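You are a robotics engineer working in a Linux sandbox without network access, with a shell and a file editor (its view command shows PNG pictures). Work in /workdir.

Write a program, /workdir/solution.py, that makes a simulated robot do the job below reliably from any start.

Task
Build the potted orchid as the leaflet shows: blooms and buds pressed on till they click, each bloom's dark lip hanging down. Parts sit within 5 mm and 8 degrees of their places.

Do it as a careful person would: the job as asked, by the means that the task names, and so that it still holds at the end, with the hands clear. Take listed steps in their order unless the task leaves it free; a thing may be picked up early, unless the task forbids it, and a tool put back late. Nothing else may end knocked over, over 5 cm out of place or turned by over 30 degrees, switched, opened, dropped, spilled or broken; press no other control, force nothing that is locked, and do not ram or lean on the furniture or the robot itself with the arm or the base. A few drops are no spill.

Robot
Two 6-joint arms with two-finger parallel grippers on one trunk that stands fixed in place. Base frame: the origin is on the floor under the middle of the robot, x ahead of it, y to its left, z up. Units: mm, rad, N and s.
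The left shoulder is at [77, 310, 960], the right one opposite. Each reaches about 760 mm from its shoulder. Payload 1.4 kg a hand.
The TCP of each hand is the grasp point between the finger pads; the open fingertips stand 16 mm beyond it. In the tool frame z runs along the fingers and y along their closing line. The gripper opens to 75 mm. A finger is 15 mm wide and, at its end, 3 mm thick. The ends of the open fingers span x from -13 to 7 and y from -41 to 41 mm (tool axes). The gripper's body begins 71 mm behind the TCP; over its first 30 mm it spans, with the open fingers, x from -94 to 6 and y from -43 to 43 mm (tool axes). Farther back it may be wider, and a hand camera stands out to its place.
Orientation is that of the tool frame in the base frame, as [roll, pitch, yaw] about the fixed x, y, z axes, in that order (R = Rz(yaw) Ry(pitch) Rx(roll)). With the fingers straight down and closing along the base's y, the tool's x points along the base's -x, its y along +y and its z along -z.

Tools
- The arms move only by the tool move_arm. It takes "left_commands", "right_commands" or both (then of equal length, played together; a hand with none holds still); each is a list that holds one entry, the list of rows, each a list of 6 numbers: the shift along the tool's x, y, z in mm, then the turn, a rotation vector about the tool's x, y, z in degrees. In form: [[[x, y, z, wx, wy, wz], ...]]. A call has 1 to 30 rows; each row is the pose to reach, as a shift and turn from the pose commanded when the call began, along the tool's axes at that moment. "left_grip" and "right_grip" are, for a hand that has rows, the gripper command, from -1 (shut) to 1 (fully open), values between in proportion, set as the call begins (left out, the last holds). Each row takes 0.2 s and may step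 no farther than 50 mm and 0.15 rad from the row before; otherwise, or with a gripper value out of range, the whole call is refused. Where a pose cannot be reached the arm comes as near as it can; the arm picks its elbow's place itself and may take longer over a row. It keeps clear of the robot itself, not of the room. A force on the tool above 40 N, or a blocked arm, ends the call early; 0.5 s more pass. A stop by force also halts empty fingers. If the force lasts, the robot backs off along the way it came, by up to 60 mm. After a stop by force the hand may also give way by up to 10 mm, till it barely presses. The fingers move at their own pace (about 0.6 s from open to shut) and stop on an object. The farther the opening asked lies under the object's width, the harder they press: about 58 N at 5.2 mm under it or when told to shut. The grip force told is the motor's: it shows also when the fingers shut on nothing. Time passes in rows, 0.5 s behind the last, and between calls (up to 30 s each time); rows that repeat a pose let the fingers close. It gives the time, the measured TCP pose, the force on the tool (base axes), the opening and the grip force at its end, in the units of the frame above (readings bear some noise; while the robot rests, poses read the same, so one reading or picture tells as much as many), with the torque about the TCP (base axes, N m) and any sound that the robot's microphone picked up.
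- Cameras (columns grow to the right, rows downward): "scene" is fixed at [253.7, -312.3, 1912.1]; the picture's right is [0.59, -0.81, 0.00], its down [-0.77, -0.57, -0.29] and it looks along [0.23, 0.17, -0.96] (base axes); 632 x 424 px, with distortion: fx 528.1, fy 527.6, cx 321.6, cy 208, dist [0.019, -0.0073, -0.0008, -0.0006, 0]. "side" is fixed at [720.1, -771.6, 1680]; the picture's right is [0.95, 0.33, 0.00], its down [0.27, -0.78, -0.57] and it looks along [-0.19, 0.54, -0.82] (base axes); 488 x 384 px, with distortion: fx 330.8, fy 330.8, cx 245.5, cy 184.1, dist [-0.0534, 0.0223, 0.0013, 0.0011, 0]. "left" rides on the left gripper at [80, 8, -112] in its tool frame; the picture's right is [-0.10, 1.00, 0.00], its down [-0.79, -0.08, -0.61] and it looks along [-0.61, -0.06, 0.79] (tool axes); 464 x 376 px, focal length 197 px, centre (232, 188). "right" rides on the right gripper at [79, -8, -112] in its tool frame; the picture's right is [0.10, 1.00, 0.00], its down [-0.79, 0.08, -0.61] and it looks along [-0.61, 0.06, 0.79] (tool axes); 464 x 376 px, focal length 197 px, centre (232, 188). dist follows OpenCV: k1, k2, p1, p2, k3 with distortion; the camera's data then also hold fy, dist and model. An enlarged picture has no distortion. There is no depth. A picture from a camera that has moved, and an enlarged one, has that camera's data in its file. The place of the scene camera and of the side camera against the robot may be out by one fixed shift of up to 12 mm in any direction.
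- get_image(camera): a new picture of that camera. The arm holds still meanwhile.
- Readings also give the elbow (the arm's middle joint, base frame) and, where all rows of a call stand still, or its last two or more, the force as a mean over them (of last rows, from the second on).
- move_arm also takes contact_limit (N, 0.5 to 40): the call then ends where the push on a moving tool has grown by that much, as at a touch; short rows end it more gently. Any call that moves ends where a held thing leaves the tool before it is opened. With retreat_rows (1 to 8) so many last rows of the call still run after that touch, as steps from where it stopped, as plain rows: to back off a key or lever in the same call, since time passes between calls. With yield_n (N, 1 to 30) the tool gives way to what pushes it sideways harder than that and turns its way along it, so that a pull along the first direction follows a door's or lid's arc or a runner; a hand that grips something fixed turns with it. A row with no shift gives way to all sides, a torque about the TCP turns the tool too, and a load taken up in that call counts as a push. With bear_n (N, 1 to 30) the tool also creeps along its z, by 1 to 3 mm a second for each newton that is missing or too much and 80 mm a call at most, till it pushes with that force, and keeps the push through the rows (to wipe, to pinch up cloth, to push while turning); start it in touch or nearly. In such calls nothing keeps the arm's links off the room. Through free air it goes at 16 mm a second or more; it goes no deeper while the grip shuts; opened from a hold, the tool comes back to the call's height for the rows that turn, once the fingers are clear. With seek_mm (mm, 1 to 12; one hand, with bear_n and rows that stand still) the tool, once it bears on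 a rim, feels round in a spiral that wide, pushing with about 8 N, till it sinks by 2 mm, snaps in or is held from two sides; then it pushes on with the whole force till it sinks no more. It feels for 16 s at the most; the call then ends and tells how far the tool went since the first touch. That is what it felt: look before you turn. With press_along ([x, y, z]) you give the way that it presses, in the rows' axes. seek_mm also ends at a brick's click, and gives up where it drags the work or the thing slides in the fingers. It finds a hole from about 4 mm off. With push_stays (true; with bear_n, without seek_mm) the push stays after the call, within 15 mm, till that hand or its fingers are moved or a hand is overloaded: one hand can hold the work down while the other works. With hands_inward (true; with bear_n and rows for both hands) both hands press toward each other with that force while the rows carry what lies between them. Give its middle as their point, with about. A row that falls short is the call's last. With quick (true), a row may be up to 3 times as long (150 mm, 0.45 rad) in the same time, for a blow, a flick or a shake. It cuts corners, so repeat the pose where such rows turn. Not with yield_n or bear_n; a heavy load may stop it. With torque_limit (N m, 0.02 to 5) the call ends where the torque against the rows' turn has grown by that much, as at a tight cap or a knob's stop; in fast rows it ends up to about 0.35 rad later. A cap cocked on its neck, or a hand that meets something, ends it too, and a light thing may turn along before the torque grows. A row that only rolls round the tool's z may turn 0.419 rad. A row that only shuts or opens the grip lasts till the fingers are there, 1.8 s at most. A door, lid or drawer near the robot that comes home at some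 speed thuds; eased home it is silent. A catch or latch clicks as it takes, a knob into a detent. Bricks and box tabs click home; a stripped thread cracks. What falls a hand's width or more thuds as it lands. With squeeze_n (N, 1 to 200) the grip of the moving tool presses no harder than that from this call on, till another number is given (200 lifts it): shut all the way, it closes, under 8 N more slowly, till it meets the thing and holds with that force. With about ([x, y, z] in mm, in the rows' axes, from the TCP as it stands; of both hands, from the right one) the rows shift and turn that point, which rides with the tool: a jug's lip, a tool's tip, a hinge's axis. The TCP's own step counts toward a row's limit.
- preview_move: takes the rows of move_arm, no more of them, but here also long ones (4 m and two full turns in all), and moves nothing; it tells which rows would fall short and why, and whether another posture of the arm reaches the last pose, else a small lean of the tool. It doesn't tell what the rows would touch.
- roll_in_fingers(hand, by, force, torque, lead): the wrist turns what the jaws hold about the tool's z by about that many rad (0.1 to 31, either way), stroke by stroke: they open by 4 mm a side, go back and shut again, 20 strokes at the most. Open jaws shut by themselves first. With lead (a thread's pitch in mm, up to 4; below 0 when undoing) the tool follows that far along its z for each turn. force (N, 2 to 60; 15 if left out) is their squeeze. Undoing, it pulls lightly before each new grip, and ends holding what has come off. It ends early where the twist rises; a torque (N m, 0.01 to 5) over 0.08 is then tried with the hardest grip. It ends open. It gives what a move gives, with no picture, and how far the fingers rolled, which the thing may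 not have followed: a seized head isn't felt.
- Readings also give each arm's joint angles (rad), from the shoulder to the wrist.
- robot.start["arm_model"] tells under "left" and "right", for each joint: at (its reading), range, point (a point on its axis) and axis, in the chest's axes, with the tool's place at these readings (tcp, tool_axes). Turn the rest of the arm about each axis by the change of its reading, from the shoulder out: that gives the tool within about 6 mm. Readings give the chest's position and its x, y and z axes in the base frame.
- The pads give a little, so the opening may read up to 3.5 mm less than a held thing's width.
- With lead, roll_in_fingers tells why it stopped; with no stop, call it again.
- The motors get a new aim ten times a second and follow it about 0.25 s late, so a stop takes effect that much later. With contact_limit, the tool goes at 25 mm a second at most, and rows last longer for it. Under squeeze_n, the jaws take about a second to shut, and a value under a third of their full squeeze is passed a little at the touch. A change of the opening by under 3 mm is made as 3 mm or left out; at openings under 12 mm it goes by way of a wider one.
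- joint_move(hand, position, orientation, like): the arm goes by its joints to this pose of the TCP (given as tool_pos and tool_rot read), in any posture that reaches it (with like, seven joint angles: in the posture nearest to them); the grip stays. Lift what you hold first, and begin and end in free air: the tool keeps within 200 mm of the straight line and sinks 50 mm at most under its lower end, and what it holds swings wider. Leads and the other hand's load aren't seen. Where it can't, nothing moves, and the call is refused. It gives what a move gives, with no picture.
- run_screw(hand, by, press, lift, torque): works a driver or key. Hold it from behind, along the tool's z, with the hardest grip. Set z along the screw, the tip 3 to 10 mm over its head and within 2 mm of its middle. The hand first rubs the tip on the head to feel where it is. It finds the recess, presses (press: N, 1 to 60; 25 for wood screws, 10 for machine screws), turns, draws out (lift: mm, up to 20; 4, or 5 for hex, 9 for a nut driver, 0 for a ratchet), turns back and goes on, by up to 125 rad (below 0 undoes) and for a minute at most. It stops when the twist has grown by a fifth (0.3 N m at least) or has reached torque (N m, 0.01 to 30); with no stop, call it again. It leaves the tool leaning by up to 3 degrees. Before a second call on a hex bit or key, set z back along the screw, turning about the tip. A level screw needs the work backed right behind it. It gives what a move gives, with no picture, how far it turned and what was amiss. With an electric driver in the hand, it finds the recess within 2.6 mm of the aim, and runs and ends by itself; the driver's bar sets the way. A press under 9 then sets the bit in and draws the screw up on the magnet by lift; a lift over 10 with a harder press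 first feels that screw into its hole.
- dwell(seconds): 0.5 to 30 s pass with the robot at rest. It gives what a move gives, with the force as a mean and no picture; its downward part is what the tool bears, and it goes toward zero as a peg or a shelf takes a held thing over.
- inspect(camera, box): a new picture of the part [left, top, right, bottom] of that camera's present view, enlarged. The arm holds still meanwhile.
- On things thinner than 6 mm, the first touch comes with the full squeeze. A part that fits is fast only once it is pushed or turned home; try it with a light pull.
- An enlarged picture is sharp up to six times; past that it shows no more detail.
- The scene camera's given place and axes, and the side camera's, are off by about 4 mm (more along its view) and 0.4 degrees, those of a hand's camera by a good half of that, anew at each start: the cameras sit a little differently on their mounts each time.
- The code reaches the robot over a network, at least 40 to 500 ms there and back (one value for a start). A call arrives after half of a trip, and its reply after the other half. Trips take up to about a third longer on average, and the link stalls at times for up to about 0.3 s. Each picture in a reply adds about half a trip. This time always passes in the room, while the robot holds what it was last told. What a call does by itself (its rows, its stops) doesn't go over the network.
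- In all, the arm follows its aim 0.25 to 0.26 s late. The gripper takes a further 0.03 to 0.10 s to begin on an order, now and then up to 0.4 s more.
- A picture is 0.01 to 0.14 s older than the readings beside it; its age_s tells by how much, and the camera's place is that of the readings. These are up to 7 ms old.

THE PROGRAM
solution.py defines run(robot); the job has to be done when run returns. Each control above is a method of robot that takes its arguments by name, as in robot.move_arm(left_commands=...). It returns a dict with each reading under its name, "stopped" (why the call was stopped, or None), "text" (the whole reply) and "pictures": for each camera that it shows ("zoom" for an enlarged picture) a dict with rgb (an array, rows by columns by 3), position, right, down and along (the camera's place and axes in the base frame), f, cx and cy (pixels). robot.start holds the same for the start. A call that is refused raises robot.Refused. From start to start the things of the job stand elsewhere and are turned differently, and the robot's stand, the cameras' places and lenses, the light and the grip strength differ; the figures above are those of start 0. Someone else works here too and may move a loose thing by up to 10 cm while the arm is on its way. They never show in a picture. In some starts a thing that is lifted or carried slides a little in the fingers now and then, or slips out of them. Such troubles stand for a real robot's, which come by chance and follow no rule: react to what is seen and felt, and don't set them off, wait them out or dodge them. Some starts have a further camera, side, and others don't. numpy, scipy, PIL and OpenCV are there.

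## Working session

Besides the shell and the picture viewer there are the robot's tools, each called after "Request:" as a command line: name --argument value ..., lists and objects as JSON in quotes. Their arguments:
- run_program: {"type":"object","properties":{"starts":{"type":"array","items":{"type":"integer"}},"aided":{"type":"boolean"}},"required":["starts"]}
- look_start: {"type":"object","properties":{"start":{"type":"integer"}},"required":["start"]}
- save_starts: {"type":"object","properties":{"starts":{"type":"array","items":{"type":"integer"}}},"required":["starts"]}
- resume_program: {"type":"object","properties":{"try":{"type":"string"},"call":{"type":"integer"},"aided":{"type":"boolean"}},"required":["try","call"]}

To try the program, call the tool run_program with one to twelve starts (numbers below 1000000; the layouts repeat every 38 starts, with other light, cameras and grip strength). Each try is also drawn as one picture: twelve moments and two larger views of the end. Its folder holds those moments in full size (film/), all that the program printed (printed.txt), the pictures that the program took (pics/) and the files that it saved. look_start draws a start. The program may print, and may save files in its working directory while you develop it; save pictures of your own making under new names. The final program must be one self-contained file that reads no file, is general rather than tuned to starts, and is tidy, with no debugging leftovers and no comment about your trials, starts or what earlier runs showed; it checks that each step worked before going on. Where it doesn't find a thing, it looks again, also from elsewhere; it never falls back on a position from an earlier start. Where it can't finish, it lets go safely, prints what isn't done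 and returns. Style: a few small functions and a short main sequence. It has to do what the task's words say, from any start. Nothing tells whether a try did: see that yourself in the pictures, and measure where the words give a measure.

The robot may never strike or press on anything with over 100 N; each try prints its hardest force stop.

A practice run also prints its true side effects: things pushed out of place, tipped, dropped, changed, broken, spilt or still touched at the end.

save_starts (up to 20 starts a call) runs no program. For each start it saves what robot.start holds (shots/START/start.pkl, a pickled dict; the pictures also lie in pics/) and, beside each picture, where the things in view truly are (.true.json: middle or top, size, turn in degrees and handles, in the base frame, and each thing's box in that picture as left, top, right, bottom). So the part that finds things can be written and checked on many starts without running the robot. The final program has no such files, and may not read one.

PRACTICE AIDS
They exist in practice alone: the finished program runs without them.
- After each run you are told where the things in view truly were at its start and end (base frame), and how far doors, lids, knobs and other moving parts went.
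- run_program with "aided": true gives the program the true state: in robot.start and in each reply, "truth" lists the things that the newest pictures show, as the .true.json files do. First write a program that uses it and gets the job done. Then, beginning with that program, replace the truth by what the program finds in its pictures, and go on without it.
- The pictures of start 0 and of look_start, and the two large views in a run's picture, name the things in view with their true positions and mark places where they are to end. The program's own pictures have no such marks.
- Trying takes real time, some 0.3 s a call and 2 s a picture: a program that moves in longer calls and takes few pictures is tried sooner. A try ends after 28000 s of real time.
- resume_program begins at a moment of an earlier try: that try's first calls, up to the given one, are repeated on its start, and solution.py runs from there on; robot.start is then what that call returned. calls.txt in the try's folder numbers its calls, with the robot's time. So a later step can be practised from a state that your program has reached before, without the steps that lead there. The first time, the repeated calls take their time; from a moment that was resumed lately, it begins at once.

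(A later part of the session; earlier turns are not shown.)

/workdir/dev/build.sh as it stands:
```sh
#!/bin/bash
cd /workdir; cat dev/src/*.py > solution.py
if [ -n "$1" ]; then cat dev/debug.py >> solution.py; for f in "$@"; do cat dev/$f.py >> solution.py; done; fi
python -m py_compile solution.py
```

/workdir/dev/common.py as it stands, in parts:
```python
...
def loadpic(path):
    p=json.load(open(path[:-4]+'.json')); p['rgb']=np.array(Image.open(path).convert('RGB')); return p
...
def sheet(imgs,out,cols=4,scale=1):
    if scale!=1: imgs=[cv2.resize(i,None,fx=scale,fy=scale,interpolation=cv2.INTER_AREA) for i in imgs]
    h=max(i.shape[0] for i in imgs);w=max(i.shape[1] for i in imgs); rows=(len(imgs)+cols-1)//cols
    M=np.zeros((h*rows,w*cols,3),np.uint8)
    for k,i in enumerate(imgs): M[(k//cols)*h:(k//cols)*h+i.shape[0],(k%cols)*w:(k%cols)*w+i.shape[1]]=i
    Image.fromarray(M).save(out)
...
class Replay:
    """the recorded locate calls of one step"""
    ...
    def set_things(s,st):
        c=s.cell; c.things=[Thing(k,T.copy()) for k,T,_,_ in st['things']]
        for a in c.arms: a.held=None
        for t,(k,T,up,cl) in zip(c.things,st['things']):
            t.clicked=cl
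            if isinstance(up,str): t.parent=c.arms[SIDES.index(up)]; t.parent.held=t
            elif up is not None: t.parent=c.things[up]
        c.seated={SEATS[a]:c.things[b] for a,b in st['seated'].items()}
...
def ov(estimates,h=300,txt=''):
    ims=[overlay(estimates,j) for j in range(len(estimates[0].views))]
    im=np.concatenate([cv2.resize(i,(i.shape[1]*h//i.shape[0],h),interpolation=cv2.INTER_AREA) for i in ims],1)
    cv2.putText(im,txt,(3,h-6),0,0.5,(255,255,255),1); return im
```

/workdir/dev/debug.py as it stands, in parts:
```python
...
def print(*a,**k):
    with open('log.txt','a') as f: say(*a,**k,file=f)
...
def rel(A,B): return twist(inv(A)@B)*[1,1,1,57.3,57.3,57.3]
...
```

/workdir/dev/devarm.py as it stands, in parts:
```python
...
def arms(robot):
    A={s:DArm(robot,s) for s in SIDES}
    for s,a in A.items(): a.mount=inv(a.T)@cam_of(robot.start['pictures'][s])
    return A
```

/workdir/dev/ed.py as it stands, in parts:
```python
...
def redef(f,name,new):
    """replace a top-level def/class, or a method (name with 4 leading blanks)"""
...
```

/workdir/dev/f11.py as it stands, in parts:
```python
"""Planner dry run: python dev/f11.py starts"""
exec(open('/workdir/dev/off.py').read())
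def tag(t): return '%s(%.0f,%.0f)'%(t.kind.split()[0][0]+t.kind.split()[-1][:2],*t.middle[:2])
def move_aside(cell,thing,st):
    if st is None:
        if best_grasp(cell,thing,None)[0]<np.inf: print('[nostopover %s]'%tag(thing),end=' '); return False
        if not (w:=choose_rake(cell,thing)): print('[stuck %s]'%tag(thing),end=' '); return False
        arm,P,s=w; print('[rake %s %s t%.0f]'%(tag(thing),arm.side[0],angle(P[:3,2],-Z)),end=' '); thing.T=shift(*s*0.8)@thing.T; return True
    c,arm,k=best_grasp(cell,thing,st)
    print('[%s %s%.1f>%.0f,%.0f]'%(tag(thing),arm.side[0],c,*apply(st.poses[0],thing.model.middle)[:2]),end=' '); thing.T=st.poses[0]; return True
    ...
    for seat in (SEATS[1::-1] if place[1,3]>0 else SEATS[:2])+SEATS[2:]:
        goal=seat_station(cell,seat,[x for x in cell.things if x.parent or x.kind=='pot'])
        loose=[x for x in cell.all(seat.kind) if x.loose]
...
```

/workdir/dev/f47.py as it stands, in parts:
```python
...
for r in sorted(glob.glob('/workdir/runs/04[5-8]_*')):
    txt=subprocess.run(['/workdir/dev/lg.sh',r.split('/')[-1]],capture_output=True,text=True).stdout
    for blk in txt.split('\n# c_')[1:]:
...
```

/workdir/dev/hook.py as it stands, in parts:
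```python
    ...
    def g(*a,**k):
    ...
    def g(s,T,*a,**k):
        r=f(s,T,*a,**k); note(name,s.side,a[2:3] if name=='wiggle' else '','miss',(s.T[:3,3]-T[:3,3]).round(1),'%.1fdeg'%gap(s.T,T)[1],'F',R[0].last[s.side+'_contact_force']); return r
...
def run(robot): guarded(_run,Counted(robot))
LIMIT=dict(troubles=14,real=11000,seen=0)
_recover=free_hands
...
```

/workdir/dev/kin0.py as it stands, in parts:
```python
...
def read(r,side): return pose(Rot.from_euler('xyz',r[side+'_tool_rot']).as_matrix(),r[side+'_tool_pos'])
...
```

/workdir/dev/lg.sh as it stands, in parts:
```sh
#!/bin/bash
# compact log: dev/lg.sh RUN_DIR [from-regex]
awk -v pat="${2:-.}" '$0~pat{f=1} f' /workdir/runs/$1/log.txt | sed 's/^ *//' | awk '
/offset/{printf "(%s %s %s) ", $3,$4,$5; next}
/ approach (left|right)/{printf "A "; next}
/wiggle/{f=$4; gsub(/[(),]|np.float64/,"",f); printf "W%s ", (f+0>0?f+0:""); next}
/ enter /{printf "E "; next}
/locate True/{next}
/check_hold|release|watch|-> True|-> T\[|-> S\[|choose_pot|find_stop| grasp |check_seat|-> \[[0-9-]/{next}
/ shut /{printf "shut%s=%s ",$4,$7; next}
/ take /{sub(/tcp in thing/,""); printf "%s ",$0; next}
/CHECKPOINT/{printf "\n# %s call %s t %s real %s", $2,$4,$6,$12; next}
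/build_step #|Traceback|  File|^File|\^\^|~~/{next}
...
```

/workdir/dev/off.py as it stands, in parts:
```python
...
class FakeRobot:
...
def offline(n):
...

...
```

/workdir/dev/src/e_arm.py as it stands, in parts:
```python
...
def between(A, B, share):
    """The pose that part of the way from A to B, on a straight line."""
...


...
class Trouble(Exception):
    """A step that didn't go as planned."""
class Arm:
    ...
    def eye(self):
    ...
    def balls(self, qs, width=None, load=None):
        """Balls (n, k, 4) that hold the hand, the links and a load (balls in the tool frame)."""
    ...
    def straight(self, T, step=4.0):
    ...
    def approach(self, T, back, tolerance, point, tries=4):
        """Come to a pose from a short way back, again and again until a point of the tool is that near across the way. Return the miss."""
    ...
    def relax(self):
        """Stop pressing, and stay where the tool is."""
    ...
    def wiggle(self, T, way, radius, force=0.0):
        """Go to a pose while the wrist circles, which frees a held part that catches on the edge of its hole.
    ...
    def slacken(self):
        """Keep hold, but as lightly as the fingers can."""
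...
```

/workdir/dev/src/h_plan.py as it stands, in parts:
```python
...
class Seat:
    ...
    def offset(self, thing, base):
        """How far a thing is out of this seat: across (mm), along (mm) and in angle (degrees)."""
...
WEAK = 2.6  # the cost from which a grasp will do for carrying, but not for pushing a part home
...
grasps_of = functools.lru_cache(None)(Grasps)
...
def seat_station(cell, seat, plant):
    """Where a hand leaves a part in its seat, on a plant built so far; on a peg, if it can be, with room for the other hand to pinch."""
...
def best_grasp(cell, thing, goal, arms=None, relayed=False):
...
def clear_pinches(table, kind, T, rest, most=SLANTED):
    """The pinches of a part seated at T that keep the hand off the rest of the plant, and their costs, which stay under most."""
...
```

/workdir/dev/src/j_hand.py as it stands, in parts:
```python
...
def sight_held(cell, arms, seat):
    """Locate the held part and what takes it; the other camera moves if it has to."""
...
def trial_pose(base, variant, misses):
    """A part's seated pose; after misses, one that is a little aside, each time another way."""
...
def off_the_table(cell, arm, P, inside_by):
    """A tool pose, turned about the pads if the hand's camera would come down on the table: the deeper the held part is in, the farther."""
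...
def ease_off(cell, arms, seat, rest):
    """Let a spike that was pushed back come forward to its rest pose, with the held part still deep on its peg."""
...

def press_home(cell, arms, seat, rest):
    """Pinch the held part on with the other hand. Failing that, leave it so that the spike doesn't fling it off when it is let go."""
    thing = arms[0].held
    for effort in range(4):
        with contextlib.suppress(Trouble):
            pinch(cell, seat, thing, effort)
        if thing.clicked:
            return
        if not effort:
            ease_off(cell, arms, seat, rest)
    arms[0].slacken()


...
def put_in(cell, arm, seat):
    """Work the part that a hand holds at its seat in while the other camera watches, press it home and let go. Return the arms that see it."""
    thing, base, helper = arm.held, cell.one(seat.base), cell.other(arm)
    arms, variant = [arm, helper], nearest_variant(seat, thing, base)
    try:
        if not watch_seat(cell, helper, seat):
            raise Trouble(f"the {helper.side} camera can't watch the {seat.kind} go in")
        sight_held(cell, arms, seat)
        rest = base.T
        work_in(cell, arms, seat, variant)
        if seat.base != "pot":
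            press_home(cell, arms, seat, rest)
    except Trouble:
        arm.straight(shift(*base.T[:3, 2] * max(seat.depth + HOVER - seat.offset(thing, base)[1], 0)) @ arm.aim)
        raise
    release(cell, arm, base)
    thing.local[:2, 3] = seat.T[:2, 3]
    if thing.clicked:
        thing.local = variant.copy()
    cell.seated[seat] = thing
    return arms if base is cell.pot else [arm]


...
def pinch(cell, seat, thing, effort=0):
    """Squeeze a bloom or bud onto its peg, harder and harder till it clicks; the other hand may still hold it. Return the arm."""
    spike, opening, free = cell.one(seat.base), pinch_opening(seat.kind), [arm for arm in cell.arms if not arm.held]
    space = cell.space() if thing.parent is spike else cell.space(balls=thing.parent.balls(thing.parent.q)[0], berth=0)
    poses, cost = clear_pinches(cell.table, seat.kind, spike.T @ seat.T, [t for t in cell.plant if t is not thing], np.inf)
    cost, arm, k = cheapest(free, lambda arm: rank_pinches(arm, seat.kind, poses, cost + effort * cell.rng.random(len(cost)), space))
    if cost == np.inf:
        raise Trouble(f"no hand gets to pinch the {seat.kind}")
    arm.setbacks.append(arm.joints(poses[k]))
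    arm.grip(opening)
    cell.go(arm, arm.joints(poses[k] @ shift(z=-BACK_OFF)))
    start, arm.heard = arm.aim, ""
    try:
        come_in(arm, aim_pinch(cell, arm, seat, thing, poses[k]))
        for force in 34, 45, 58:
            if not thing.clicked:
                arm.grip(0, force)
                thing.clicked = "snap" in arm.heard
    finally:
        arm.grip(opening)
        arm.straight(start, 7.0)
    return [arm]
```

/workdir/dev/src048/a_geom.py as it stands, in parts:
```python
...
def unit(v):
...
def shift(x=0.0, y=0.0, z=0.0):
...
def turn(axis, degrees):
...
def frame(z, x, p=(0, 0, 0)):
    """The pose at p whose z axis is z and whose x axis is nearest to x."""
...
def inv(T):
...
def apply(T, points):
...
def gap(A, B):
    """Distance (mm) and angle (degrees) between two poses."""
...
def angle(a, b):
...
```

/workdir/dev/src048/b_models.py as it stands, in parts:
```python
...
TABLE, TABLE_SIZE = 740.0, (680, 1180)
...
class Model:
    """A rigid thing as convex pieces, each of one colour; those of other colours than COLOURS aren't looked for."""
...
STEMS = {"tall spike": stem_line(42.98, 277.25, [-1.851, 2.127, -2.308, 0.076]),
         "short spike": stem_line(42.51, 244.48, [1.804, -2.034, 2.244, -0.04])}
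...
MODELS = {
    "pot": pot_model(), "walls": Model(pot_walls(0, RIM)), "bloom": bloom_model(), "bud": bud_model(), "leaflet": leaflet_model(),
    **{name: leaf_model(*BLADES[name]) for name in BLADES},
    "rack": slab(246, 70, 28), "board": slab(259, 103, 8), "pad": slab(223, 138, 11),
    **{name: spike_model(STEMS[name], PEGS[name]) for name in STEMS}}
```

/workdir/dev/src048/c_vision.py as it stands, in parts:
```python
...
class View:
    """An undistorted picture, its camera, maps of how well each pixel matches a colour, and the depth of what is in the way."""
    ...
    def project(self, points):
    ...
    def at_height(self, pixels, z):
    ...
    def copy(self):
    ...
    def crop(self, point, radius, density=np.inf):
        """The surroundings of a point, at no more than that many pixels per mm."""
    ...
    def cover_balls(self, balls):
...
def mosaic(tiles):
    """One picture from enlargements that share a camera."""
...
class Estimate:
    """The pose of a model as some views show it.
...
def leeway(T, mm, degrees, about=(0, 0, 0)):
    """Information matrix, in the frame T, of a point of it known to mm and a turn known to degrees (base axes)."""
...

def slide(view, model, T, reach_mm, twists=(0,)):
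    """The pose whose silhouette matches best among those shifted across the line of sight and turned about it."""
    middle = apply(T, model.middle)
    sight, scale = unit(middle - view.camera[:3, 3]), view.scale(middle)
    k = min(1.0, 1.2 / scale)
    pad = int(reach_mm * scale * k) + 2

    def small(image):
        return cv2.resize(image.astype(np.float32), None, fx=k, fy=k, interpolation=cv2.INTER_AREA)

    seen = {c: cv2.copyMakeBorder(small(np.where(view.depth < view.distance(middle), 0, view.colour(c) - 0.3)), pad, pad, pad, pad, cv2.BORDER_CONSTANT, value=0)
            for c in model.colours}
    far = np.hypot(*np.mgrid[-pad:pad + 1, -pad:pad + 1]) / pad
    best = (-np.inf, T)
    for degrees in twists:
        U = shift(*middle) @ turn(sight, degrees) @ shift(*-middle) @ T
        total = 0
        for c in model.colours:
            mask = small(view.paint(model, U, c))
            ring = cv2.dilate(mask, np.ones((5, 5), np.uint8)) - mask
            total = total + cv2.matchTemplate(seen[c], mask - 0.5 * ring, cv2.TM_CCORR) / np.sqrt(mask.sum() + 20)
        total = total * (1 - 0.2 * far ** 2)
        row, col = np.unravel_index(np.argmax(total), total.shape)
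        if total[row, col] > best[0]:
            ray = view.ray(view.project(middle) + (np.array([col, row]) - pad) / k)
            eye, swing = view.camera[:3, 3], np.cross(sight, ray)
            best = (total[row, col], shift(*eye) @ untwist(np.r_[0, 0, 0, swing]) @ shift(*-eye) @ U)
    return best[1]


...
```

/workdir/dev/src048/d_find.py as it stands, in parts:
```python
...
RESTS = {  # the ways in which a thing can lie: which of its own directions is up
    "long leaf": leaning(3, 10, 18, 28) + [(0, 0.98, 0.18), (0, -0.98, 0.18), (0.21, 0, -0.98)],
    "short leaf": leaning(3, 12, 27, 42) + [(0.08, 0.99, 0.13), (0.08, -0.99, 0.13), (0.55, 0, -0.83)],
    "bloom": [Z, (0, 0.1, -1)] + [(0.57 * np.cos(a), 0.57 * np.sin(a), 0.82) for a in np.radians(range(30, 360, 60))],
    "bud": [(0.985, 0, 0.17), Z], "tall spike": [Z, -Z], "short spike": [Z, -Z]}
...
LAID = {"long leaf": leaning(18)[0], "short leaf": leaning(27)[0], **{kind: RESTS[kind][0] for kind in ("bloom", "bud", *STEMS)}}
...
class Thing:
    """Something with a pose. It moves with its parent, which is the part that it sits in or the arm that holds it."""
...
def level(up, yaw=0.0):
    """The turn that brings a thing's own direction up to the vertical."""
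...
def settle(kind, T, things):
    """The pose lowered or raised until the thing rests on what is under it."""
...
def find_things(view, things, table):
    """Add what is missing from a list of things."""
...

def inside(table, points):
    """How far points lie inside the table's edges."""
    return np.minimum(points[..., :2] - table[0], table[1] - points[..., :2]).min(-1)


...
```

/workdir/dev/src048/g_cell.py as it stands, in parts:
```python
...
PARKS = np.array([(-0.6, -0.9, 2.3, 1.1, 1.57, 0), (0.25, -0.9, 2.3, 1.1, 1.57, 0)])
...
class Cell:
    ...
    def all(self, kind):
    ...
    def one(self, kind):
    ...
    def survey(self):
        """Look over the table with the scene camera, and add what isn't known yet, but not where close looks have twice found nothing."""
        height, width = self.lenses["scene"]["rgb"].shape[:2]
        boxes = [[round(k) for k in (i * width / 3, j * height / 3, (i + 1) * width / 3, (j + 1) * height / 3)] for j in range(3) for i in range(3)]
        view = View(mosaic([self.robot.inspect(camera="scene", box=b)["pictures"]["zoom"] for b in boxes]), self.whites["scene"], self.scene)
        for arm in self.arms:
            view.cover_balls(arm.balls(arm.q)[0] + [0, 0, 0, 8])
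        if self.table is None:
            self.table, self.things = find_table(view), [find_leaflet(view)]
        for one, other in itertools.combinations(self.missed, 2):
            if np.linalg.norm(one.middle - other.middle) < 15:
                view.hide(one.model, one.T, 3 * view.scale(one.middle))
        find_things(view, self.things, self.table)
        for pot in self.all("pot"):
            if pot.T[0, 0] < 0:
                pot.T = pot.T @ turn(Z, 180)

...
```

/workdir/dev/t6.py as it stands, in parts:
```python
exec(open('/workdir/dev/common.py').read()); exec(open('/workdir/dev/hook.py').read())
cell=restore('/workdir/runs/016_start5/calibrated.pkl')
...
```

```bash
cd /workdir; cat > /tmp/e2.py <<'EOF'
import sys; sys.path.insert(0,'/workdir/dev'); from ed import *
redef('j','work_in','''
def push_deeper(cell, arm, goal, inside_by, step, force):
    """Push on a held part that its seat has caught, turning it a little toward a goal about where it is caught."""
    T, sunk = arm.held.T, goal[2, :3] * inside_by / 2
    goal, way = between(T, goal, 5 / max(gap(T, goal)[1], 5)), -unit(step)
    goal = shift(*apply(T, sunk) - apply(goal, sunk) + step) @ goal
    arm.wiggle(off_the_table(cell, arm, goal @ inv(arm.held.local), inside_by), unit(step), 1.2, force)


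def work_in(cell, arms, seat, variant):
    pass
''') if 0 else None
redef('j','work_in','''
def work_in(cell, arms, seat, variant, tip_will_do=False):
    """Work the held part into its seat by short pushes, looking after each. Where it catches, aim off against its drift."""
    arm, thing, base, firm = arms[0], arms[0].held, cell.one(seat.base), seat.base == "pot"
    last, stuck, pushes, misses, hindered, hover, drift, drawn_from = np.inf, 0, 0, 0, 0, 5 if firm else 2, np.zeros(3), None
    for _ in range(36):
        across, along, degrees = seat.offset(thing, base)
        stuck, last, inside_by = stuck + 1 if along > last - 0.7 else 0, along, seat.depth - along
        caught, true = across < 4 + firm and inside_by > 3.5 + 2 * firm, degrees < 4.5 + stuck
        if caught and (along < seat.slack and (true or seat.kind == "bud") or stuck > 2 and inside_by > 15 * firm):
            return
        if tip_will_do and pushes > 1 and across < 1 and inside_by > 1.6 and true:
            return
        if drawn_from is not None and inside_by > 2:
            return arm.straight(drawn_from, 2.5)
        way, goal, to_tool, drawn_from = base.T[:3, 2], trial_pose(base, variant, misses), inv(thing.local), None
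        aside = np.cross(way, np.cross(thing.T[:3, 3] - goal[:3, 3], way))
        astray = np.linalg.norm(aside)
        if caught:
            goal, sunk = between(thing.T, goal, 5 / max(degrees, 5)), variant[2, :3] * inside_by / 2
            goal = shift(*apply(thing.T, sunk) - apply(goal, sunk) - way * min(along + 1 + 2 * firm, 14)) @ goal
            arm.wiggle(off_the_table(cell, arm, goal @ to_tool, inside_by), -way, 1.2, min(3.0 * stuck + 2, 12) * firm)
        elif pushes < (5 if firm and inside_by > 1.5 else 3) and inside_by > -4 - hover and astray < (3 if pushes else 1.5 + 0.5 * firm) and degrees < 4 + pushes:
            step = 4.5 + (0 if firm else 1.5 * pushes) - min(inside_by, 0)
            force = min(4.0 * pushes, 12) if firm and inside_by > -0.7 else 0
            goal = shift(*way * max(along - step, -1 - 2 * stuck) - drift * (inside_by < 1.5)) @ goal
            arm.wiggle(off_the_table(cell, arm, goal @ to_tool, inside_by), -way, 1.2 + 0.3 * pushes, force)
            pushes += 1
        else:
            if pushes and inside_by < 1.5 and astray > 2:
                drift = drift + aside * (0.7 if seat.kind in STEMS else 0.25)
            misses, pushes, last = misses + (pushes > 0), 0, np.inf
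            if inside_by > -1:
                arm.relax()
                drawn_from = arm.aim
                arm.straight(shift(*way * (inside_by + 12) + (0 if firm else aside / max(astray / 2, 1))) @ arm.aim, 2.5)
            else:
                goal = shift(*way * (seat.depth + hover)) @ trial_pose(base, variant, misses)
                hindered += arm.approach(goal @ to_tool, 10 * way, 0.7 + 0.6 * firm, thing.local[:3, 3], 3) > 3 + firm
        if hindered > 3 or misses > 6:
            break
        sight_held(cell, arms, seat)
    raise Trouble(f"the {seat.kind} doesn't go in")
''')
redef('j','press_home','''
def press_home(cell, arms, seat, variant):
    """Set the held part on its peg and pinch it on with the other hand. Failing that, leave it so that the spike doesn't fling it off."""
    thing, rest = arms[0].held, cell.one(seat.base).T
    work_in(cell, arms, seat, variant, True)
    for effort in range(4):
        with contextlib.suppress(Trouble):
            pinch(cell, seat, thing, effort)
        if thing.clicked:
            return
        if not effort:
            sight_held(cell, arms, seat)
            work_in(cell, arms, seat, variant)
            ease_off(cell, arms, seat, rest)
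    arms[0].slacken()
''')
sub('j','''        rest = base.T
        work_in(cell, arms, seat, variant)
        if seat.base != "pot":
            press_home(cell, arms, seat, rest)
''','''        (work_in if base is cell.pot else press_home)(cell, arms, seat, variant)
''')
sub('j','''    poses, cost = clear_pinches(cell.table, seat.kind, spike.T @ seat.T, [t for t in cell.plant if t is not thing], np.inf)
''','''    halfway = spike.T @ seat.T @ shift(z=np.clip(seat.offset(thing, spike)[1] / 2 - 2, 0, 2))
    poses, cost = clear_pinches(cell.table, seat.kind, halfway, [t for t in cell.plant if t is not thing], np.inf)
''')
EOF
python /tmp/e2.py; dev/build.sh; grep -n "ease_off" runs/04[5-8]*/log.txt; for r in 047_start64 045_start61 047_start65 048_start31; do dev/lg.sh $r | grep -B3 -A8 ease_off | cut -c1-260; echo ------; done
```

```text
runs/045_start59/log.txt:801:  [1056|2390] ease_off [right,left] #11 bud T[ 512. -113.  782.]
runs/045_start61/log.txt:519:  [641|1589] ease_off [left,right] #7 bloom T[452. -63. 781.]
runs/047_start28/log.txt:701:  [880|2280] ease_off [left,right] #13 bloom T[534. -92. 779.]
runs/047_start28/log.txt:828:  [1028|2724] ease_off [left,right] #15 bloom T[532. -90. 780.]
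runs/047_start63/log.txt:1173:  [1527|3321] ease_off [left,right] #18 bud T[ 469. -100.  784.]
runs/047_start64/log.txt:672:  [896|1926] ease_off [left,right] #11 bud T[527. -55. 781.]
runs/047_start64/log.txt:956:  [1210|2550] ease_off [left,right] #13 bloom T[520. -86. 780.]
runs/047_start65/log.txt:702:  [879|2114] ease_off [left,right] #13 bloom T[491. -52. 781.]
runs/047_start65/log.txt:879:  [1091|2625] ease_off [right,left] #16 bloom T[493. -50. 780.]
runs/048_start29/log.txt:667:  [889|2227] ease_off [left,right] #9 bloom T[477. -70. 783.]
runs/048_start31/log.txt:1158:  [1588|3986] ease_off [left,right] #13 bloom T[ 497. -121.  781.]
[861|1871] lift left [864|1878] put_in left (5.9 24.2 2.9deg) A (1.8 9.4 0.7deg) (2.9 21.0 0.8deg) A (3.6 9.2 0.6deg) (6.3 18.1 1.3deg) A (1.3 11.2 1.2deg) W (2.0 8.0 0.6deg) W (1.5 2.0 2.2deg) 
[896|1926] pinch #11 bud bud@[559 124 986] 0 
[896|1926] TROUBLE no hand gets to pinch the bud 
[896|1926] ease_off [left,right] #11 bud T[527. -55. 781.] (1.5 2.0 2.2deg) (1.9 1.2 1.7deg) (2.1 1.7 2.4deg) 
[902|1931] pinch #11 bud bud@[552 126 986] 1 
[902|1931] TROUBLE no hand gets to pinch the bud 
[902|1931] pinch #11 bud bud@[552 126 986] 2 
[902|1931] TROUBLE no hand gets to pinch the bud 
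[902|1931] pinch #11 bud bud@[552 126 986] 3 
[902|1931] TROUBLE no hand gets to pinch the bud (0.1 2.3 2.3deg) 
[908|1940] pinch #11 bud bud@[550 126 984] 0 
[908|1940] TROUBLE no hand gets to pinch the bud 
--
[1192|2506] lift left [1196|2524] put_in left (4.0 26.3 0.8deg) A (1.1 10.3 0.5deg) W (0.5 6.0 1.6deg) W (0.7 2.1 1.6deg) 
[1210|2550] pinch #13 bloom bloom@[ 499 -124  892] 0 
[1210|2550] TROUBLE no hand gets to pinch the bloom 
[1210|2550] ease_off [left,right] #13 bloom T[520. -86. 780.] (0.7 2.1 1.6deg) (0.4 1.9 0.8deg) 
[1213|2553] pinch #13 bloom bloom@[ 497 -121  892] 1 
[1213|2553] TROUBLE no hand gets to pinch the bloom 
[1213|2553] pinch #13 bloom bloom@[ 497 -121  892] 2 
[1213|2553] TROUBLE no hand gets to pinch the bloom 
[1213|2553] pinch #13 bloom bloom@[ 497 -121  892] 3 
[1213|2553] TROUBLE no hand gets to pinch the bloom (0.4 2.9 4.1deg) 
[1219|2562] pinch #13 bloom bloom@[ 495 -123  891] 0 
[1225|2583] locate False short spike 0.23 [-0.2  1.  -1.6  0.1  0.2  0.1] bloom 0.77 [-0.5  1.1 -1.2  0.8 -0.1 -0.6] A E <heard: snap  > shut34=25.2 
------
[625|1548] lift left [629|1565] put_in left (2.4 30.5 1.0deg) A (0.1 11.0 0.7deg) W (0.4 3.9 0.8deg) 
[641|1589] pinch #7 bloom bloom@[452  13 938] 0 
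[641|1589] TROUBLE no hand gets to pinch the bloom 
[641|1589] ease_off [left,right] #7 bloom T[452. -63. 781.] (0.4 3.9 0.8deg) 
[642|1593] pinch #7 bloom bloom@[452  12 938] 1 
[642|1593] TROUBLE no hand gets to pinch the bloom 
[642|1593] pinch #7 bloom bloom@[452  12 938] 2 
[642|1593] TROUBLE no hand gets to pinch the bloom 
[642|1593] pinch #7 bloom bloom@[452  12 938] 3 
[642|1593] TROUBLE no hand gets to pinch the bloom (0.2 2.9 4.1deg) 
[648|1603] pinch #7 bloom bloom@[452  12 938] 0 A E <heard: snap  > shut34=25.3 
[658|1634] -> [right] cpu 1.4 (1.8 1.3 121.0deg) 
------
[861|2068] lift left [865|2087] put_in left (2.3 24.7 1.0deg) A (1.5 10.6 0.9deg) W (0.1 5.9 1.1deg) W (0.2 1.4 1.4deg) 
[879|2114] pinch #13 bloom bloom@[472 -90 891] 0 
[879|2114] TROUBLE no hand gets to pinch the bloom 
[879|2114] ease_off [left,right] #13 bloom T[491. -52. 781.] (0.2 1.4 1.4deg) (0.5 1.2 0.7deg) (0.8 1.2 0.9deg) 
[885|2120] pinch #13 bloom bloom@[470 -89 893] 1 
[885|2120] TROUBLE no hand gets to pinch the bloom 
[885|2120] pinch #13 bloom bloom@[470 -89 893] 2 
[885|2120] TROUBLE no hand gets to pinch the bloom 
[885|2120] pinch #13 bloom bloom@[470 -89 893] 3 
[885|2120] TROUBLE no hand gets to pinch the bloom (0.1 2.1 3.8deg) 
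[891|2131] pinch #13 bloom bloom@[468 -91 892] 0 
[897|2152] locate False short spike 0.22 [-0.6 -0.  -3.2 -0.1 -0.4  0.2] bloom 0.81 [-0.9 -0.1 -2.2  1.  -0.1 -0.9] A E <heard: snap  > shut34=25.3 
--
[1043|2523] lift right [1047|2539] put_in right (3.4 29.1 1.2deg) A (0.8 11.1 0.3deg) W (2.2 9.2 1.5deg) W (2.2 9.1 2.6deg) W (6.7 0.1 2.0deg) (12.8 19.9 2.7deg) A (2.9 11.4 0.7deg) A (1.0 11.4 0.3deg) W (0.6 4.2 0.4deg) W (0.5 2.1 2.0deg) 
[1085|2609] pinch #16 bloom bloom@[ 470 -132  983] 0 
[1091|2625] TROUBLE a place is beyond the left arm's reach 
[1091|2625] ease_off [right,left] #16 bloom T[493. -50. 780.] (0.5 2.1 2.0deg) (0.5 2.8 0.7deg) (0.4 3.9 1.2deg) (0.4 3.9 1.2deg) 
[1098|2634] pinch #16 bloom bloom@[ 466 -130  983] 1 
[1098|2634] TROUBLE no hand gets to pinch the bloom 
[1098|2634] pinch #16 bloom bloom@[ 466 -130  983] 2 
[1098|2634] TROUBLE no hand gets to pinch the bloom 
[1098|2634] pinch #16 bloom bloom@[ 466 -130  983] 3 
[1098|2634] TROUBLE no hand gets to pinch the bloom (0.3 2.3 4.0deg) 
[1104|2644] pinch #16 bloom bloom@[ 465 -131  982] 0 A E <heard: snap  > shut34=25.3 
[1116|2687] -> [right] cpu 2.3 
------
[1549|3895] lift left [1554|3919] put_in left (4.5 31.0 0.6deg) A (2.4 11.6 1.1deg) A (0.4 10.1 0.4deg) W (2.2 9.0 4.5deg) W (3.4 9.2 1.9deg) (7.4 16.0 6.0deg) A (0.9 11.2 1.3deg) W (0.2 6.1 1.2deg) W (0.2 1.7 1.1deg) 
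[1588|3986] pinch #13 bloom bloom@[ 476 -159  893] 0 
[1588|3986] TROUBLE no hand gets to pinch the bloom 
[1588|3986] ease_off [left,right] #13 bloom T[ 497. -121.  781.] (0.2 1.7 1.1deg) (0.3 1.7 1.3deg) 
[1591|3990] pinch #13 bloom bloom@[ 475 -157  894] 1 
[1591|3990] TROUBLE no hand gets to pinch the bloom 
[1591|3990] pinch #13 bloom bloom@[ 475 -157  894] 2 
[1591|3990] TROUBLE no hand gets to pinch the bloom 
[1591|3990] pinch #13 bloom bloom@[ 475 -157  894] 3 
[1591|3990] TROUBLE no hand gets to pinch the bloom (0.4 2.8 4.0deg) 
[1597|4003] pinch #13 bloom bloom@[ 473 -159  892] 0 
[1602|4022] locate False short spike 0.27 [ 0.4  0.2 -1.3  0.1  0.3  0. ] bloom 0.79 [ 0.3  0.2 -0.7  1.  -0.  -0.1] A E <heard: snap  > shut34=25.3 
------
```

```bash
cd /workdir; cat > /tmp/e3.py <<'EOF'
import sys; sys.path.insert(0,'/workdir/dev'); from ed import *
sub('j','''            sight_held(cell, arms, seat)
            work_in(cell, arms, seat, variant)
''','''            work_in(cell, arms, seat, variant)
''')
sub('c','''def slide(view, model, T, reach_mm, twists=(0,)):
    """The pose whose silhouette matches best among those shifted across the line of sight and turned about it."""''',
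'''def slide(view, model, T, reach_mm, twists=(0,), axis=None):
    """The pose whose silhouette matches best among those shifted across the line of sight and turned about it, or about another axis."""''')
sub('c','turn(sight, degrees) @','turn(sight if axis is None else axis, degrees) @')
sub('d','''def inside(table, points):''','''def find_plant(view, shapes, T):
    """The pose of a pot that was at T with some (model, pose) pairs in it. It stays T unless the view clearly shows them all elsewhere."""
    whole = Model([(apply(inv(T) @ U, model.vertices[piece]), colour)
                   for model, U in shapes for piece, colour in model.pieces if colour in ("leaf", "petal")])
    part, found = view.crop(apply(T, whole.middle), whole.radius + 110, 1.2), []
    for U in T, slide(part, whole, T, 110, range(-45, 46, 5), Z):
        middle = apply(U, whole.middle)
        U = shift(*view.at_height(view.project(middle), apply(T, whole.middle)[2])) @ frame(Z, U[:3, 0]) @ shift(*-whole.middle)
        found += fit([Estimate(whole, U, leeway(U, (6, 6, 0.5), (0.1, 0.1, 4)), [part])], (8, 6, 4, 3))
    return found[1].T if found[1].share > found[0].share + 0.15 else T


def inside(table, points):''')
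sub('g','''        find_things(view, self.things, self.table)
        for pot in self.all("pot"):
            if pot.T[0, 0] < 0:''','''        if any("leaf" in part.kind for part in self.seated.values()):
            self.pot.T = find_plant(view, self.shapes(self.pot), self.pot.T)
        find_things(view, self.things, self.table)
        for pot in self.all("pot"):
            if pot.T[0, 0] < 0:''')
EOF
python /tmp/e3.py; cat > dev/f48.py <<'EOF'
"""find_plant on the searches of runs"""
exec(open('/workdir/dev/common.py').read())
import re
_fit=fit; L=[]
def fit(*a):
    r=_fit(*a); L.append(r[0]); return r
ims=[]
for run in sys.argv[1:]:
    rp=Replay(run,-1); cell=rp.cell
    for m in re.finditer(r'\[(\d+)\|\d+\] search',open(f'/workdir/runs/{run}/log.txt').read()):
        n=int(m.group(1)); sts=[s for s in rp.states if s['n']<=n]
        if not sts or not sts[-1]['seated']: continue
        rp.set_things(sts[-1]); calls=[c for c in sorted(rp.pics) if c>n][:9]
        tiles=[loadpic(rp.pics[c]) for c in calls]
        if tiles[0]['position'][2]<1500: continue
        view=View(mosaic(tiles),cell.whites['scene'],cell.scene)
        for arm in cell.arms: view.cover_balls(arm.balls(PARKS[0])[0]+[0,0,0,8])
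        for d in np.eye(4),shift(-50,60)@turn(Z,22):
            T0=cell.pot.T; cell.pot.T=T0@d; L.clear(); t=time.time(); T=find_plant(view,cell.shapes(cell.pot),cell.pot.T)
            print(run,n,len(cell.seated),'%.2f %.2f'%(L[0].share,L[1].share),rel(T0,L[1].T)[[0,1,5]].round(),rel(T0,T)[[0,1,5]].round(),'%.1fs'%(time.time()-t),end=' | '); cell.pot.T=T0
        print(); ims.append(ov([L[1]],400,f'{run} {n}'))
sheet(ims[::max(len(ims)//8,1)][:8],'/tmp/a.jpg',4)
EOF
export OMP_NUM_THREADS=1 OPENBLAS_NUM_THREADS=1; python dev/f48.py 048_start32 048_start29 048_start31 047_start64
```

```text
048_start32 321 3 0.67 0.69 [3. 1. 0.] [ 0. -0.  0.] 0.3s | 048_start32 321 3 0.06 0.68 [3. 0. 0.] [3. 0. 0.] 0.3s | 
048_start32 361 3 0.70 0.71 [3. 1. 0.] [ 0. -0.  0.] 0.3s | 048_start32 361 3 0.05 0.67 [3. 0. 0.] [3. 0. 0.] 0.3s | 
048_start32 455 3 0.68 0.68 [3. 1. 0.] [ 0. -0.  0.] 0.3s | 048_start32 455 3 0.05 0.68 [3. 0. 0.] [3. 0. 0.] 0.3s | 
048_start32 868 11 0.52 0.53 [ 0. -1. -1.] [0. 0. 0.] 0.7s | 048_start32 868 11 0.03 0.53 [-0. -1. -1.] [-0. -1. -1.] 0.7s | 
048_start32 1470 18 0.06 0.30 [14. -2. 20.] [14. -2. 20.] 0.9s | 048_start32 1470 18 0.03 0.34 [15. -3. 23.] [15. -3. 23.] 0.9s | 
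048_start32 1510 18 0.06 0.30 [14. -2. 20.] [14. -2. 20.] 0.9s | 048_start32 1510 18 0.02 0.34 [15. -3. 23.] [15. -3. 23.] 0.9s | 
048_start32 1550 18 0.06 0.31 [13. -2. 20.] [13. -2. 20.] 0.8s | 048_start32 1550 18 0.03 0.34 [15. -3. 23.] [15. -3. 23.] 0.9s | 
048_start32 1565 18 0.06 0.30 [14. -2. 20.] [14. -2. 20.] 0.9s | 048_start32 1565 18 0.03 0.33 [15. -3. 23.] [15. -3. 23.] 0.9s | 
048_start32 1580 18 0.06 0.27 [14. -2. 20.] [14. -2. 20.] 0.9s | 048_start32 1580 18 0.02 0.33 [14. -3. 23.] [14. -3. 23.] 0.9s | 
048_start32 1623 18 0.06 0.24 [11. -3. 20.] [11. -3. 20.] 0.9s | 048_start32 1623 18 0.03 0.26 [13. -4. 24.] [13. -4. 24.] 0.9s | 
048_start32 1666 18 0.15 0.32 [ -3. -21.   1.] [ -3. -21.   1.] 0.9s | 048_start32 1666 18 0.03 0.35 [ -3. -21.   2.] [ -3. -21.   2.] 0.9s | 
048_start32 1740 18 0.56 0.57 [ 1.  6. -0.] [-0.  0.  0.] 0.9s | 048_start32 1740 18 0.04 0.56 [ 1.  6. -0.] [ 1.  6. -0.] 0.9s | 
048_start29 414 5 0.69 0.69 [ 3. -2. -1.] [-0.  0.  0.] 0.3s | 048_start29 414 5 0.03 0.68 [ 3. -2. -1.] [ 3. -2. -1.] 0.3s | 
048_start29 489 6 0.61 0.62 [ 4. -1. -1.] [0. 0. 0.] 0.6s | 048_start29 489 6 0.04 0.60 [ 5. -0. -1.] [ 5. -0. -1.] 0.5s | 
048_start29 842 9 0.59 0.60 [5. 1. 4.] [ 0. -0. -0.] 0.6s | 048_start29 842 9 0.04 0.63 [4. 2. 4.] [4. 2. 4.] 0.6s | 
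048_start29 1051 11 0.50 0.50 [6. 6. 3.] [ 0. -0. -0.] 0.9s | 048_start29 1051 11 0.02 0.49 [5. 6. 3.] [5. 6. 3.] 0.9s | 
048_start29 1189 13 0.54 0.55 [-0.  2.  0.] [0. 0. 0.] 0.7s | 048_start29 1189 13 0.04 0.55 [-1.  2.  0.] [-1.  2.  0.] 0.7s | 
048_start31 331 1 0.81 0.83 [ 3. -2. -0.] [0. 0. 0.] 0.2s | 048_start31 331 1 0.01 0.80 [ 4. -2. -0.] [ 4. -2. -0.] 0.2s | 
048_start31 494 3 0.64 0.66 [ 3.  1. -0.] [ 0. -0.  0.] 0.3s | 048_start31 494 3 0.02 0.66 [3. 1. 0.] [3. 1. 0.] 0.3s | 
048_start31 604 3 0.63 0.67 [3. 1. 0.] [ 0. -0.  0.] 0.3s | 048_start31 604 3 0.02 0.67 [3. 1. 0.] [3. 1. 0.] 0.3s | 
048_start31 662 3 0.65 0.66 [3. 1. 0.] [ 0. -0.  0.] 0.3s | 048_start31 662 3 0.02 0.66 [3. 1. 0.] [3. 1. 0.] 0.3s | 
048_start31 1072 9 0.42 0.48 [ 3. -3. -0.] [0. 0. 0.] 0.6s | 048_start31 1072 9 0.03 0.47 [ 2. -0. -1.] [ 2. -0. -1.] 0.6s | 
048_start31 1215 10 0.45 0.48 [ 3. -4. -0.] [-0.  0.  0.] 0.6s | 048_start31 1215 10 0.02 0.41 [ 2. -1. -1.] [ 2. -1. -1.] 0.6s | 
048_start31 1288 10 0.48 0.47 [ 2. -1. -0.] [0. 0. 0.] 0.6s | 048_start31 1288 10 0.03 0.42 [ 2.  1. -1.] [ 2.  1. -1.] 0.6s | 
048_start31 1757 15 0.41 0.42 [ 2.  2. -2.] [ 0. -0.  0.] 0.7s | 048_start31 1757 15 0.02 0.41 [-0.  4. -2.] [-0.  4. -2.] 0.6s | 
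048_start31 1982 18 0.49 0.52 [ 6.  1. -2.] [ 0. -0.  0.] 0.9s | 048_start31 1982 18 0.04 0.33 [ 1.  4. -3.] [ 1.  4. -3.] 0.9s | 
048_start31 2000 18 0.47 0.52 [ 6.  1. -2.] [ 0. -0.  0.] 0.9s | 048_start31 2000 18 0.03 0.32 [ 1.  4. -3.] [ 1.  4. -3.] 0.9s | 
048_start31 2018 18 0.49 0.51 [ 6.  1. -2.] [ 0. -0.  0.] 0.9s | 048_start31 2018 18 0.03 0.32 [ 1.  4. -3.] [ 1.  4. -3.] 0.9s | 
048_start31 2036 18 0.47 0.51 [ 6.  1. -2.] [ 0. -0.  0.] 0.9s | 048_start31 2036 18 0.04 0.33 [ 1.  4. -3.] [ 1.  4. -3.] 0.9s | 
048_start31 2058 18 0.48 0.52 [ 6.  1. -2.] [ 0. -0.  0.] 0.9s | 048_start31 2058 18 0.04 0.32 [ 1.  4. -3.] [ 1.  4. -3.] 0.9s | 
048_start31 2077 18 0.47 0.51 [ 6.  1. -2.] [ 0. -0.  0.] 0.9s | 048_start31 2077 18 0.03 0.31 [ 1.  4. -3.] [ 1.  4. -3.] 0.9s | 
047_start64 521 5 0.87 0.87 [ 1. -1.  0.] [ 0.  0. -0.] 0.2s | 047_start64 521 5 0.04 0.87 [ 0. -1.  0.] [ 0. -1.  0.] 0.2s | 
047_start64 842 11 0.57 0.54 [ 2. -1. -0.] [ 0.  0. -0.] 0.5s | 047_start64 842 11 0.03 0.53 [ 2. -0. -1.] [ 2. -0. -1.] 0.5s | 
047_start64 911 12 0.46 0.56 [ 3. -2. -1.] [-0.  0. -0.] 0.5s | 047_start64 911 12 0.02 0.56 [ 3. -1. -1.] [ 3. -1. -1.] 0.5s | 
047_start64 925 12 0.59 0.60 [ 3. -3. -1.] [ 0.  0. -0.] 0.5s | 047_start64 925 12 0.01 0.57 [ 3. -1. -1.] [ 3. -1. -1.] 0.5s | 
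047_start64 939 12 0.50 0.55 [ 1. -2. -0.] [-0.  0. -0.] 0.5s | 047_start64 939 12 0.02 0.54 [ 1. -1. -1.] [ 1. -1. -1.] 0.5s | 
047_start64 953 12 0.54 0.58 [ 1. -2. -0.] [-0.  0. -0.] 0.5s | 047_start64 953 12 0.02 0.53 [ 1. -1. -1.] [ 1. -1. -1.] 0.5s | 
047_start64 967 12 0.57 0.58 [ 1. -2. -0.] [-0.  0. -0.] 0.5s | 047_start64 967 12 0.02 0.60 [ 1. -1. -0.] [ 1. -1. -0.] 0.5s | 
047_start64 981 12 0.52 0.53 [ 1. -2. -0.] [ 0.  0. -0.] 0.5s | 047_start64 981 12 0.02 0.58 [ 1. -1. -1.] [ 1. -1. -1.] 0.5s | 
047_start64 1094 12 0.52 0.51 [-0.  3. -0.] [ 0. -0.  0.] 0.5s | 047_start64 1094 12 0.02 0.41 [-4.  6.  2.] [-4.  6.  2.] 0.5s | 
```

```bash
cd /workdir; cat > /tmp/e4.py <<'EOF'
import sys; sys.path.insert(0,'/workdir/dev'); from ed import *
sub('d','''    """The pose of a pot that was at T with some (model, pose) pairs in it. It stays T unless the view clearly shows them all elsewhere."""''',
'''    """The new pose of a pot that was at T with some (model, pose) pairs in it, if a view clearly shows them all elsewhere."""''')
sub('d','found[0].share + 0.15 else T','found[0].share + 0.15 else None')
sub('g','''        if any("leaf" in part.kind for part in self.seated.values()):
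            self.pot.T = find_plant(view, self.shapes(self.pot), self.pot.T)
''','''        if any("leaf" in seat.kind for seat in self.seated) and (moved := find_plant(view, self.shapes(self.pot), self.pot.T)) is not None:
            self.pot.T = moved
            for seat, part in self.seated.items():
                part.local = seat.T.copy()
''')
sub('/workdir/dev/hook.py','troubles=14,real=11000','troubles=30,real=7500')
sub('/workdir/dev/f11.py','''        goal=seat_station(''','''        if os.environ.get('ONLY') and os.environ['ONLY'] not in seat.kind: continue
        goal=seat_station(''')
sub('/workdir/dev/f11.py','''        if not (w:=choose_rake(cell,thing)): print('[stuck %s]'%tag(thing),end=' '); return False
        arm,P,s=w; print('[rake %s %s t%.0f]'%(tag(thing),arm.side[0],angle(P[:3,2],-Z)),end=' '); thing.T=shift(*s*0.8)@thing.T; return True''','''        print('[stuck %s]'%tag(thing),end=' '); return False''')
EOF
python /tmp/e4.py; dev/build.sh states hook; ls /tmp/place*f11* | wc -l
cat > dev/f49.py <<'EOF'
"""reach map of loose things: best grasp cost by radial distance and heading"""
exec(open('/workdir/dev/off.py').read())
cell=offline(0); cell.things=[]; cell.table=np.array([[200.,-900],[1000,900]]); arm=cell.arms[1]; b=arm.kin.points[0]
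for kind in sys.argv[1:]:
  kind=kind.replace('_',' '); g=grasps_of(kind); print(kind,len(g.T),(g.cost>=WEAK).sum())
  for up in RESTS[kind][:1] if kind in('bud',*STEMS) else [LAID[kind],RESTS[kind][4]]:
    print(' up',np.round(up,2))
    for r in (560,600,640,660,680,700):
        row=[]
        for yaw in range(0,360,15):
            t=Thing(kind,shift(z=3)@settle(kind,shift(b[0]+r,b[1],TABLE)@level(up,yaw)@shift(*-MODELS[kind].middle),[]))
            row.append(best_grasp(cell,t,None,[arm])[0])
        print('  ',r,' '.join('%4.1f'%c if c<99 else '   -' for c in row),flush=True)
EOF
export OMP_NUM_THREADS=1 OPENBLAS_NUM_THREADS=1; (python dev/f49.py long_leaf > /tmp/o2.txt &) ; time python dev/f49.py bud short_leaf; cat /tmp/o2.txt
```

```text
1
bud 3966 1663
 up [0.98 0.   0.17]
   560  0.4  0.4  0.5  0.6  1.0  1.3  1.4  1.2  0.6  0.3  0.3  0.3  0.3  0.3  0.3  0.3  0.6  1.2  1.4  1.3  1.0  0.6  0.5  0.4
   600  0.6  0.6  0.7  1.0  2.0  2.3  4.3  2.2  1.5  0.6  0.3  0.3  0.3  0.3  0.3  0.6  1.5  2.2  4.3  2.3  2.0  1.0  0.7  0.6
   640  0.8  0.8  1.2  1.9  2.9  4.5  5.1  5.0  2.2  1.5  0.8  0.5  0.4  0.5  0.8  1.5  2.2  5.0  5.1  4.5  2.9  1.9  1.2  0.8
   660  1.1  1.2  1.6  2.6  4.5  4.9  5.5  5.4  2.9  2.1  1.3  0.9  0.8  0.9  1.3  2.1  2.9  5.4  5.5  4.9  4.5  2.6  1.6  1.2
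   680  1.5  1.7  2.7  3.3  5.0  5.4  6.0  5.9  6.1  2.6  2.3  1.4  1.2  1.4  2.3  2.6  6.1  5.9  6.0  5.4  5.0  3.3  2.7  1.7
   700    -  3.1    -  5.4  5.6    -    -    -    -    -  2.9  2.8    -  2.8  2.9    -    -    -    -    -  5.6  5.4    -  3.1
short leaf 3134 1651
 up [-0.45  0.    0.89]
   560  0.0  0.0  0.0  0.0  0.1  4.6  4.7  3.8  1.5  1.0  0.7  0.6  0.6  0.6  0.7  1.0  1.5  3.8  4.7  4.6  0.1  0.0  0.0  0.0
   600  0.0  0.0  0.0  0.0  0.9    -    -  4.6  3.5  2.0  1.6  1.4  1.3  1.4  1.6  2.0  3.5  4.6    -    -  0.9  0.0  0.0  0.0
   640  0.0  0.0  0.0  0.5    -    -    -    -  4.3  3.2  2.6  2.6  2.6  2.6  2.6  3.2  4.3    -    -    -    -  0.5  0.0  0.0
   660  0.0  0.0  0.1  0.9    -    -    -    -  4.8  3.7  2.9  2.6  2.6  2.6  2.9  3.7  4.8    -    -    -    -  0.9  0.1  0.0
   680  0.0  0.1  0.5  2.2    -    -    -    -    -  4.4  3.3  2.9  2.8  2.9  3.3  4.4    -    -    -    -    -  2.2  0.5  0.1
   700  0.3  0.4  1.0  3.6    -    -    -    -    -  5.0  3.8  3.3  3.1  3.3  3.8  5.0    -    -    -    -    -  3.6  1.0  0.4
 up [0.08 0.99 0.13]
   560  1.1  0.9  1.2  2.8  2.8  2.8  3.2  3.2  3.0  2.9  2.5  2.9  2.8  2.8  2.8  2.8  2.8  2.8  1.4  1.0  0.8  0.7  0.7  0.8
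   600  2.8  2.8  1.3  2.8  2.8  3.1    -  4.1  3.1  3.0  2.9  2.9  2.9  2.9  2.9  2.9  3.2  3.6    -    -  3.2  1.6  1.7  2.8
   640  2.8  2.8  2.7  2.8  3.2  4.0    -    -  3.9  3.2  3.0  3.0  2.9  2.9  3.0  3.4    -    -    -    -  4.1  3.3  3.0  3.0
   660  3.1  2.9  2.9  3.1  3.6    -    -    -    -  3.6  3.2  3.0  3.1  3.2  3.4  3.9    -    -    -    -    -  3.7  3.4  3.2
   680  3.5  3.2  3.2  3.5  4.4    -    -    -    -  4.1  3.6  3.4  3.4  3.6  3.9    -    -    -    -    -    -  4.4  3.8  3.6
   700  3.9  3.7  3.7  4.1    -    -    -    -    -    -  4.1  3.8  3.9  4.2    -    -    -    -    -    -    -    -  4.4  4.1
long leaf 3258 1734
 up [-0.31  0.    0.95]
   560  0.0  0.0  0.0  0.0  0.1  4.4  3.1  2.9  1.7  1.3  1.1  0.9  0.9  0.9  1.1  1.3  1.7  2.9  3.1  4.2  0.1  0.0  0.0  0.0
   600  0.0  0.0  0.0  0.0  0.8  3.2  2.9  2.9  3.4  2.6  2.2  1.9  1.8  1.9  2.2  2.6  3.4  2.9  2.9  3.2  0.8  0.0  0.0  0.0
   640  0.0  0.0  0.0  0.3  2.9  2.9  2.9  3.2  4.3  3.1  2.6  2.6  2.6  2.6  2.6  3.1  4.3  3.2  2.9  2.9  2.9  0.3  0.0  0.0
   660  0.0  0.0  0.0  0.6  2.9  2.9  2.9  3.6  4.8  3.6  2.9  2.6  2.6  2.6  2.9  3.6  4.8  3.6  2.9  2.9  2.9  0.6  0.0  0.0
   680  0.0  0.0  0.2  1.1  2.9  2.9  3.2  4.1    -  4.3  3.2  2.9  2.7  2.9  3.2  4.3    -  4.2  3.2  2.9  2.9  1.1  0.2  0.0
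   700  0.1  0.1  0.5  2.9  2.9  3.1  3.6    -    -  4.8  3.8  3.2  3.1  3.2  3.8  4.8    -    -  3.6  3.1  2.9  2.9  0.5  0.1
 up [0.   0.98 0.18]
   560  1.0  0.6  0.6  0.6  0.6  0.6  0.6  0.6  0.6  1.0  2.8  2.8  2.8  2.8  2.8  2.8  2.8  3.0  1.5  1.1  0.9  0.8  0.7  0.8
   600  2.8  1.5  0.6  0.6  0.6  0.6  0.6  0.6  1.0  2.1  2.9  2.8  2.8  2.8  2.8  2.8  3.0  3.8    -    -  3.3  3.0  2.8  2.8
   640  2.8  2.8  1.3  0.7  0.6  0.6  0.7  1.1  2.0  3.1  3.0  2.9  2.9  2.9  3.0  3.2  3.8    -    -    -  4.3  3.4  3.1  2.8
   660  2.8  2.8  1.9  1.1  0.8  0.8  1.0  1.6  5.2  3.5  3.1  3.0  3.0  3.1  3.4  3.7    -    -    -    -    -  3.9  3.4  3.1
   680  3.0  2.9  3.0  1.5  1.2  1.2  1.5    -    -  4.0  3.5  3.3  3.3  3.4  3.8    -    -    -    -    -    -    -  3.8  3.4
   700  3.4  3.3  3.4  4.0  1.7  1.7    -    -    -  5.3  4.0  3.7  3.8  3.9    -    -    -    -    -    -    -    -  4.6  3.8
real	0m11.213s
user	0m11.022s
sys	0m0.107s
```

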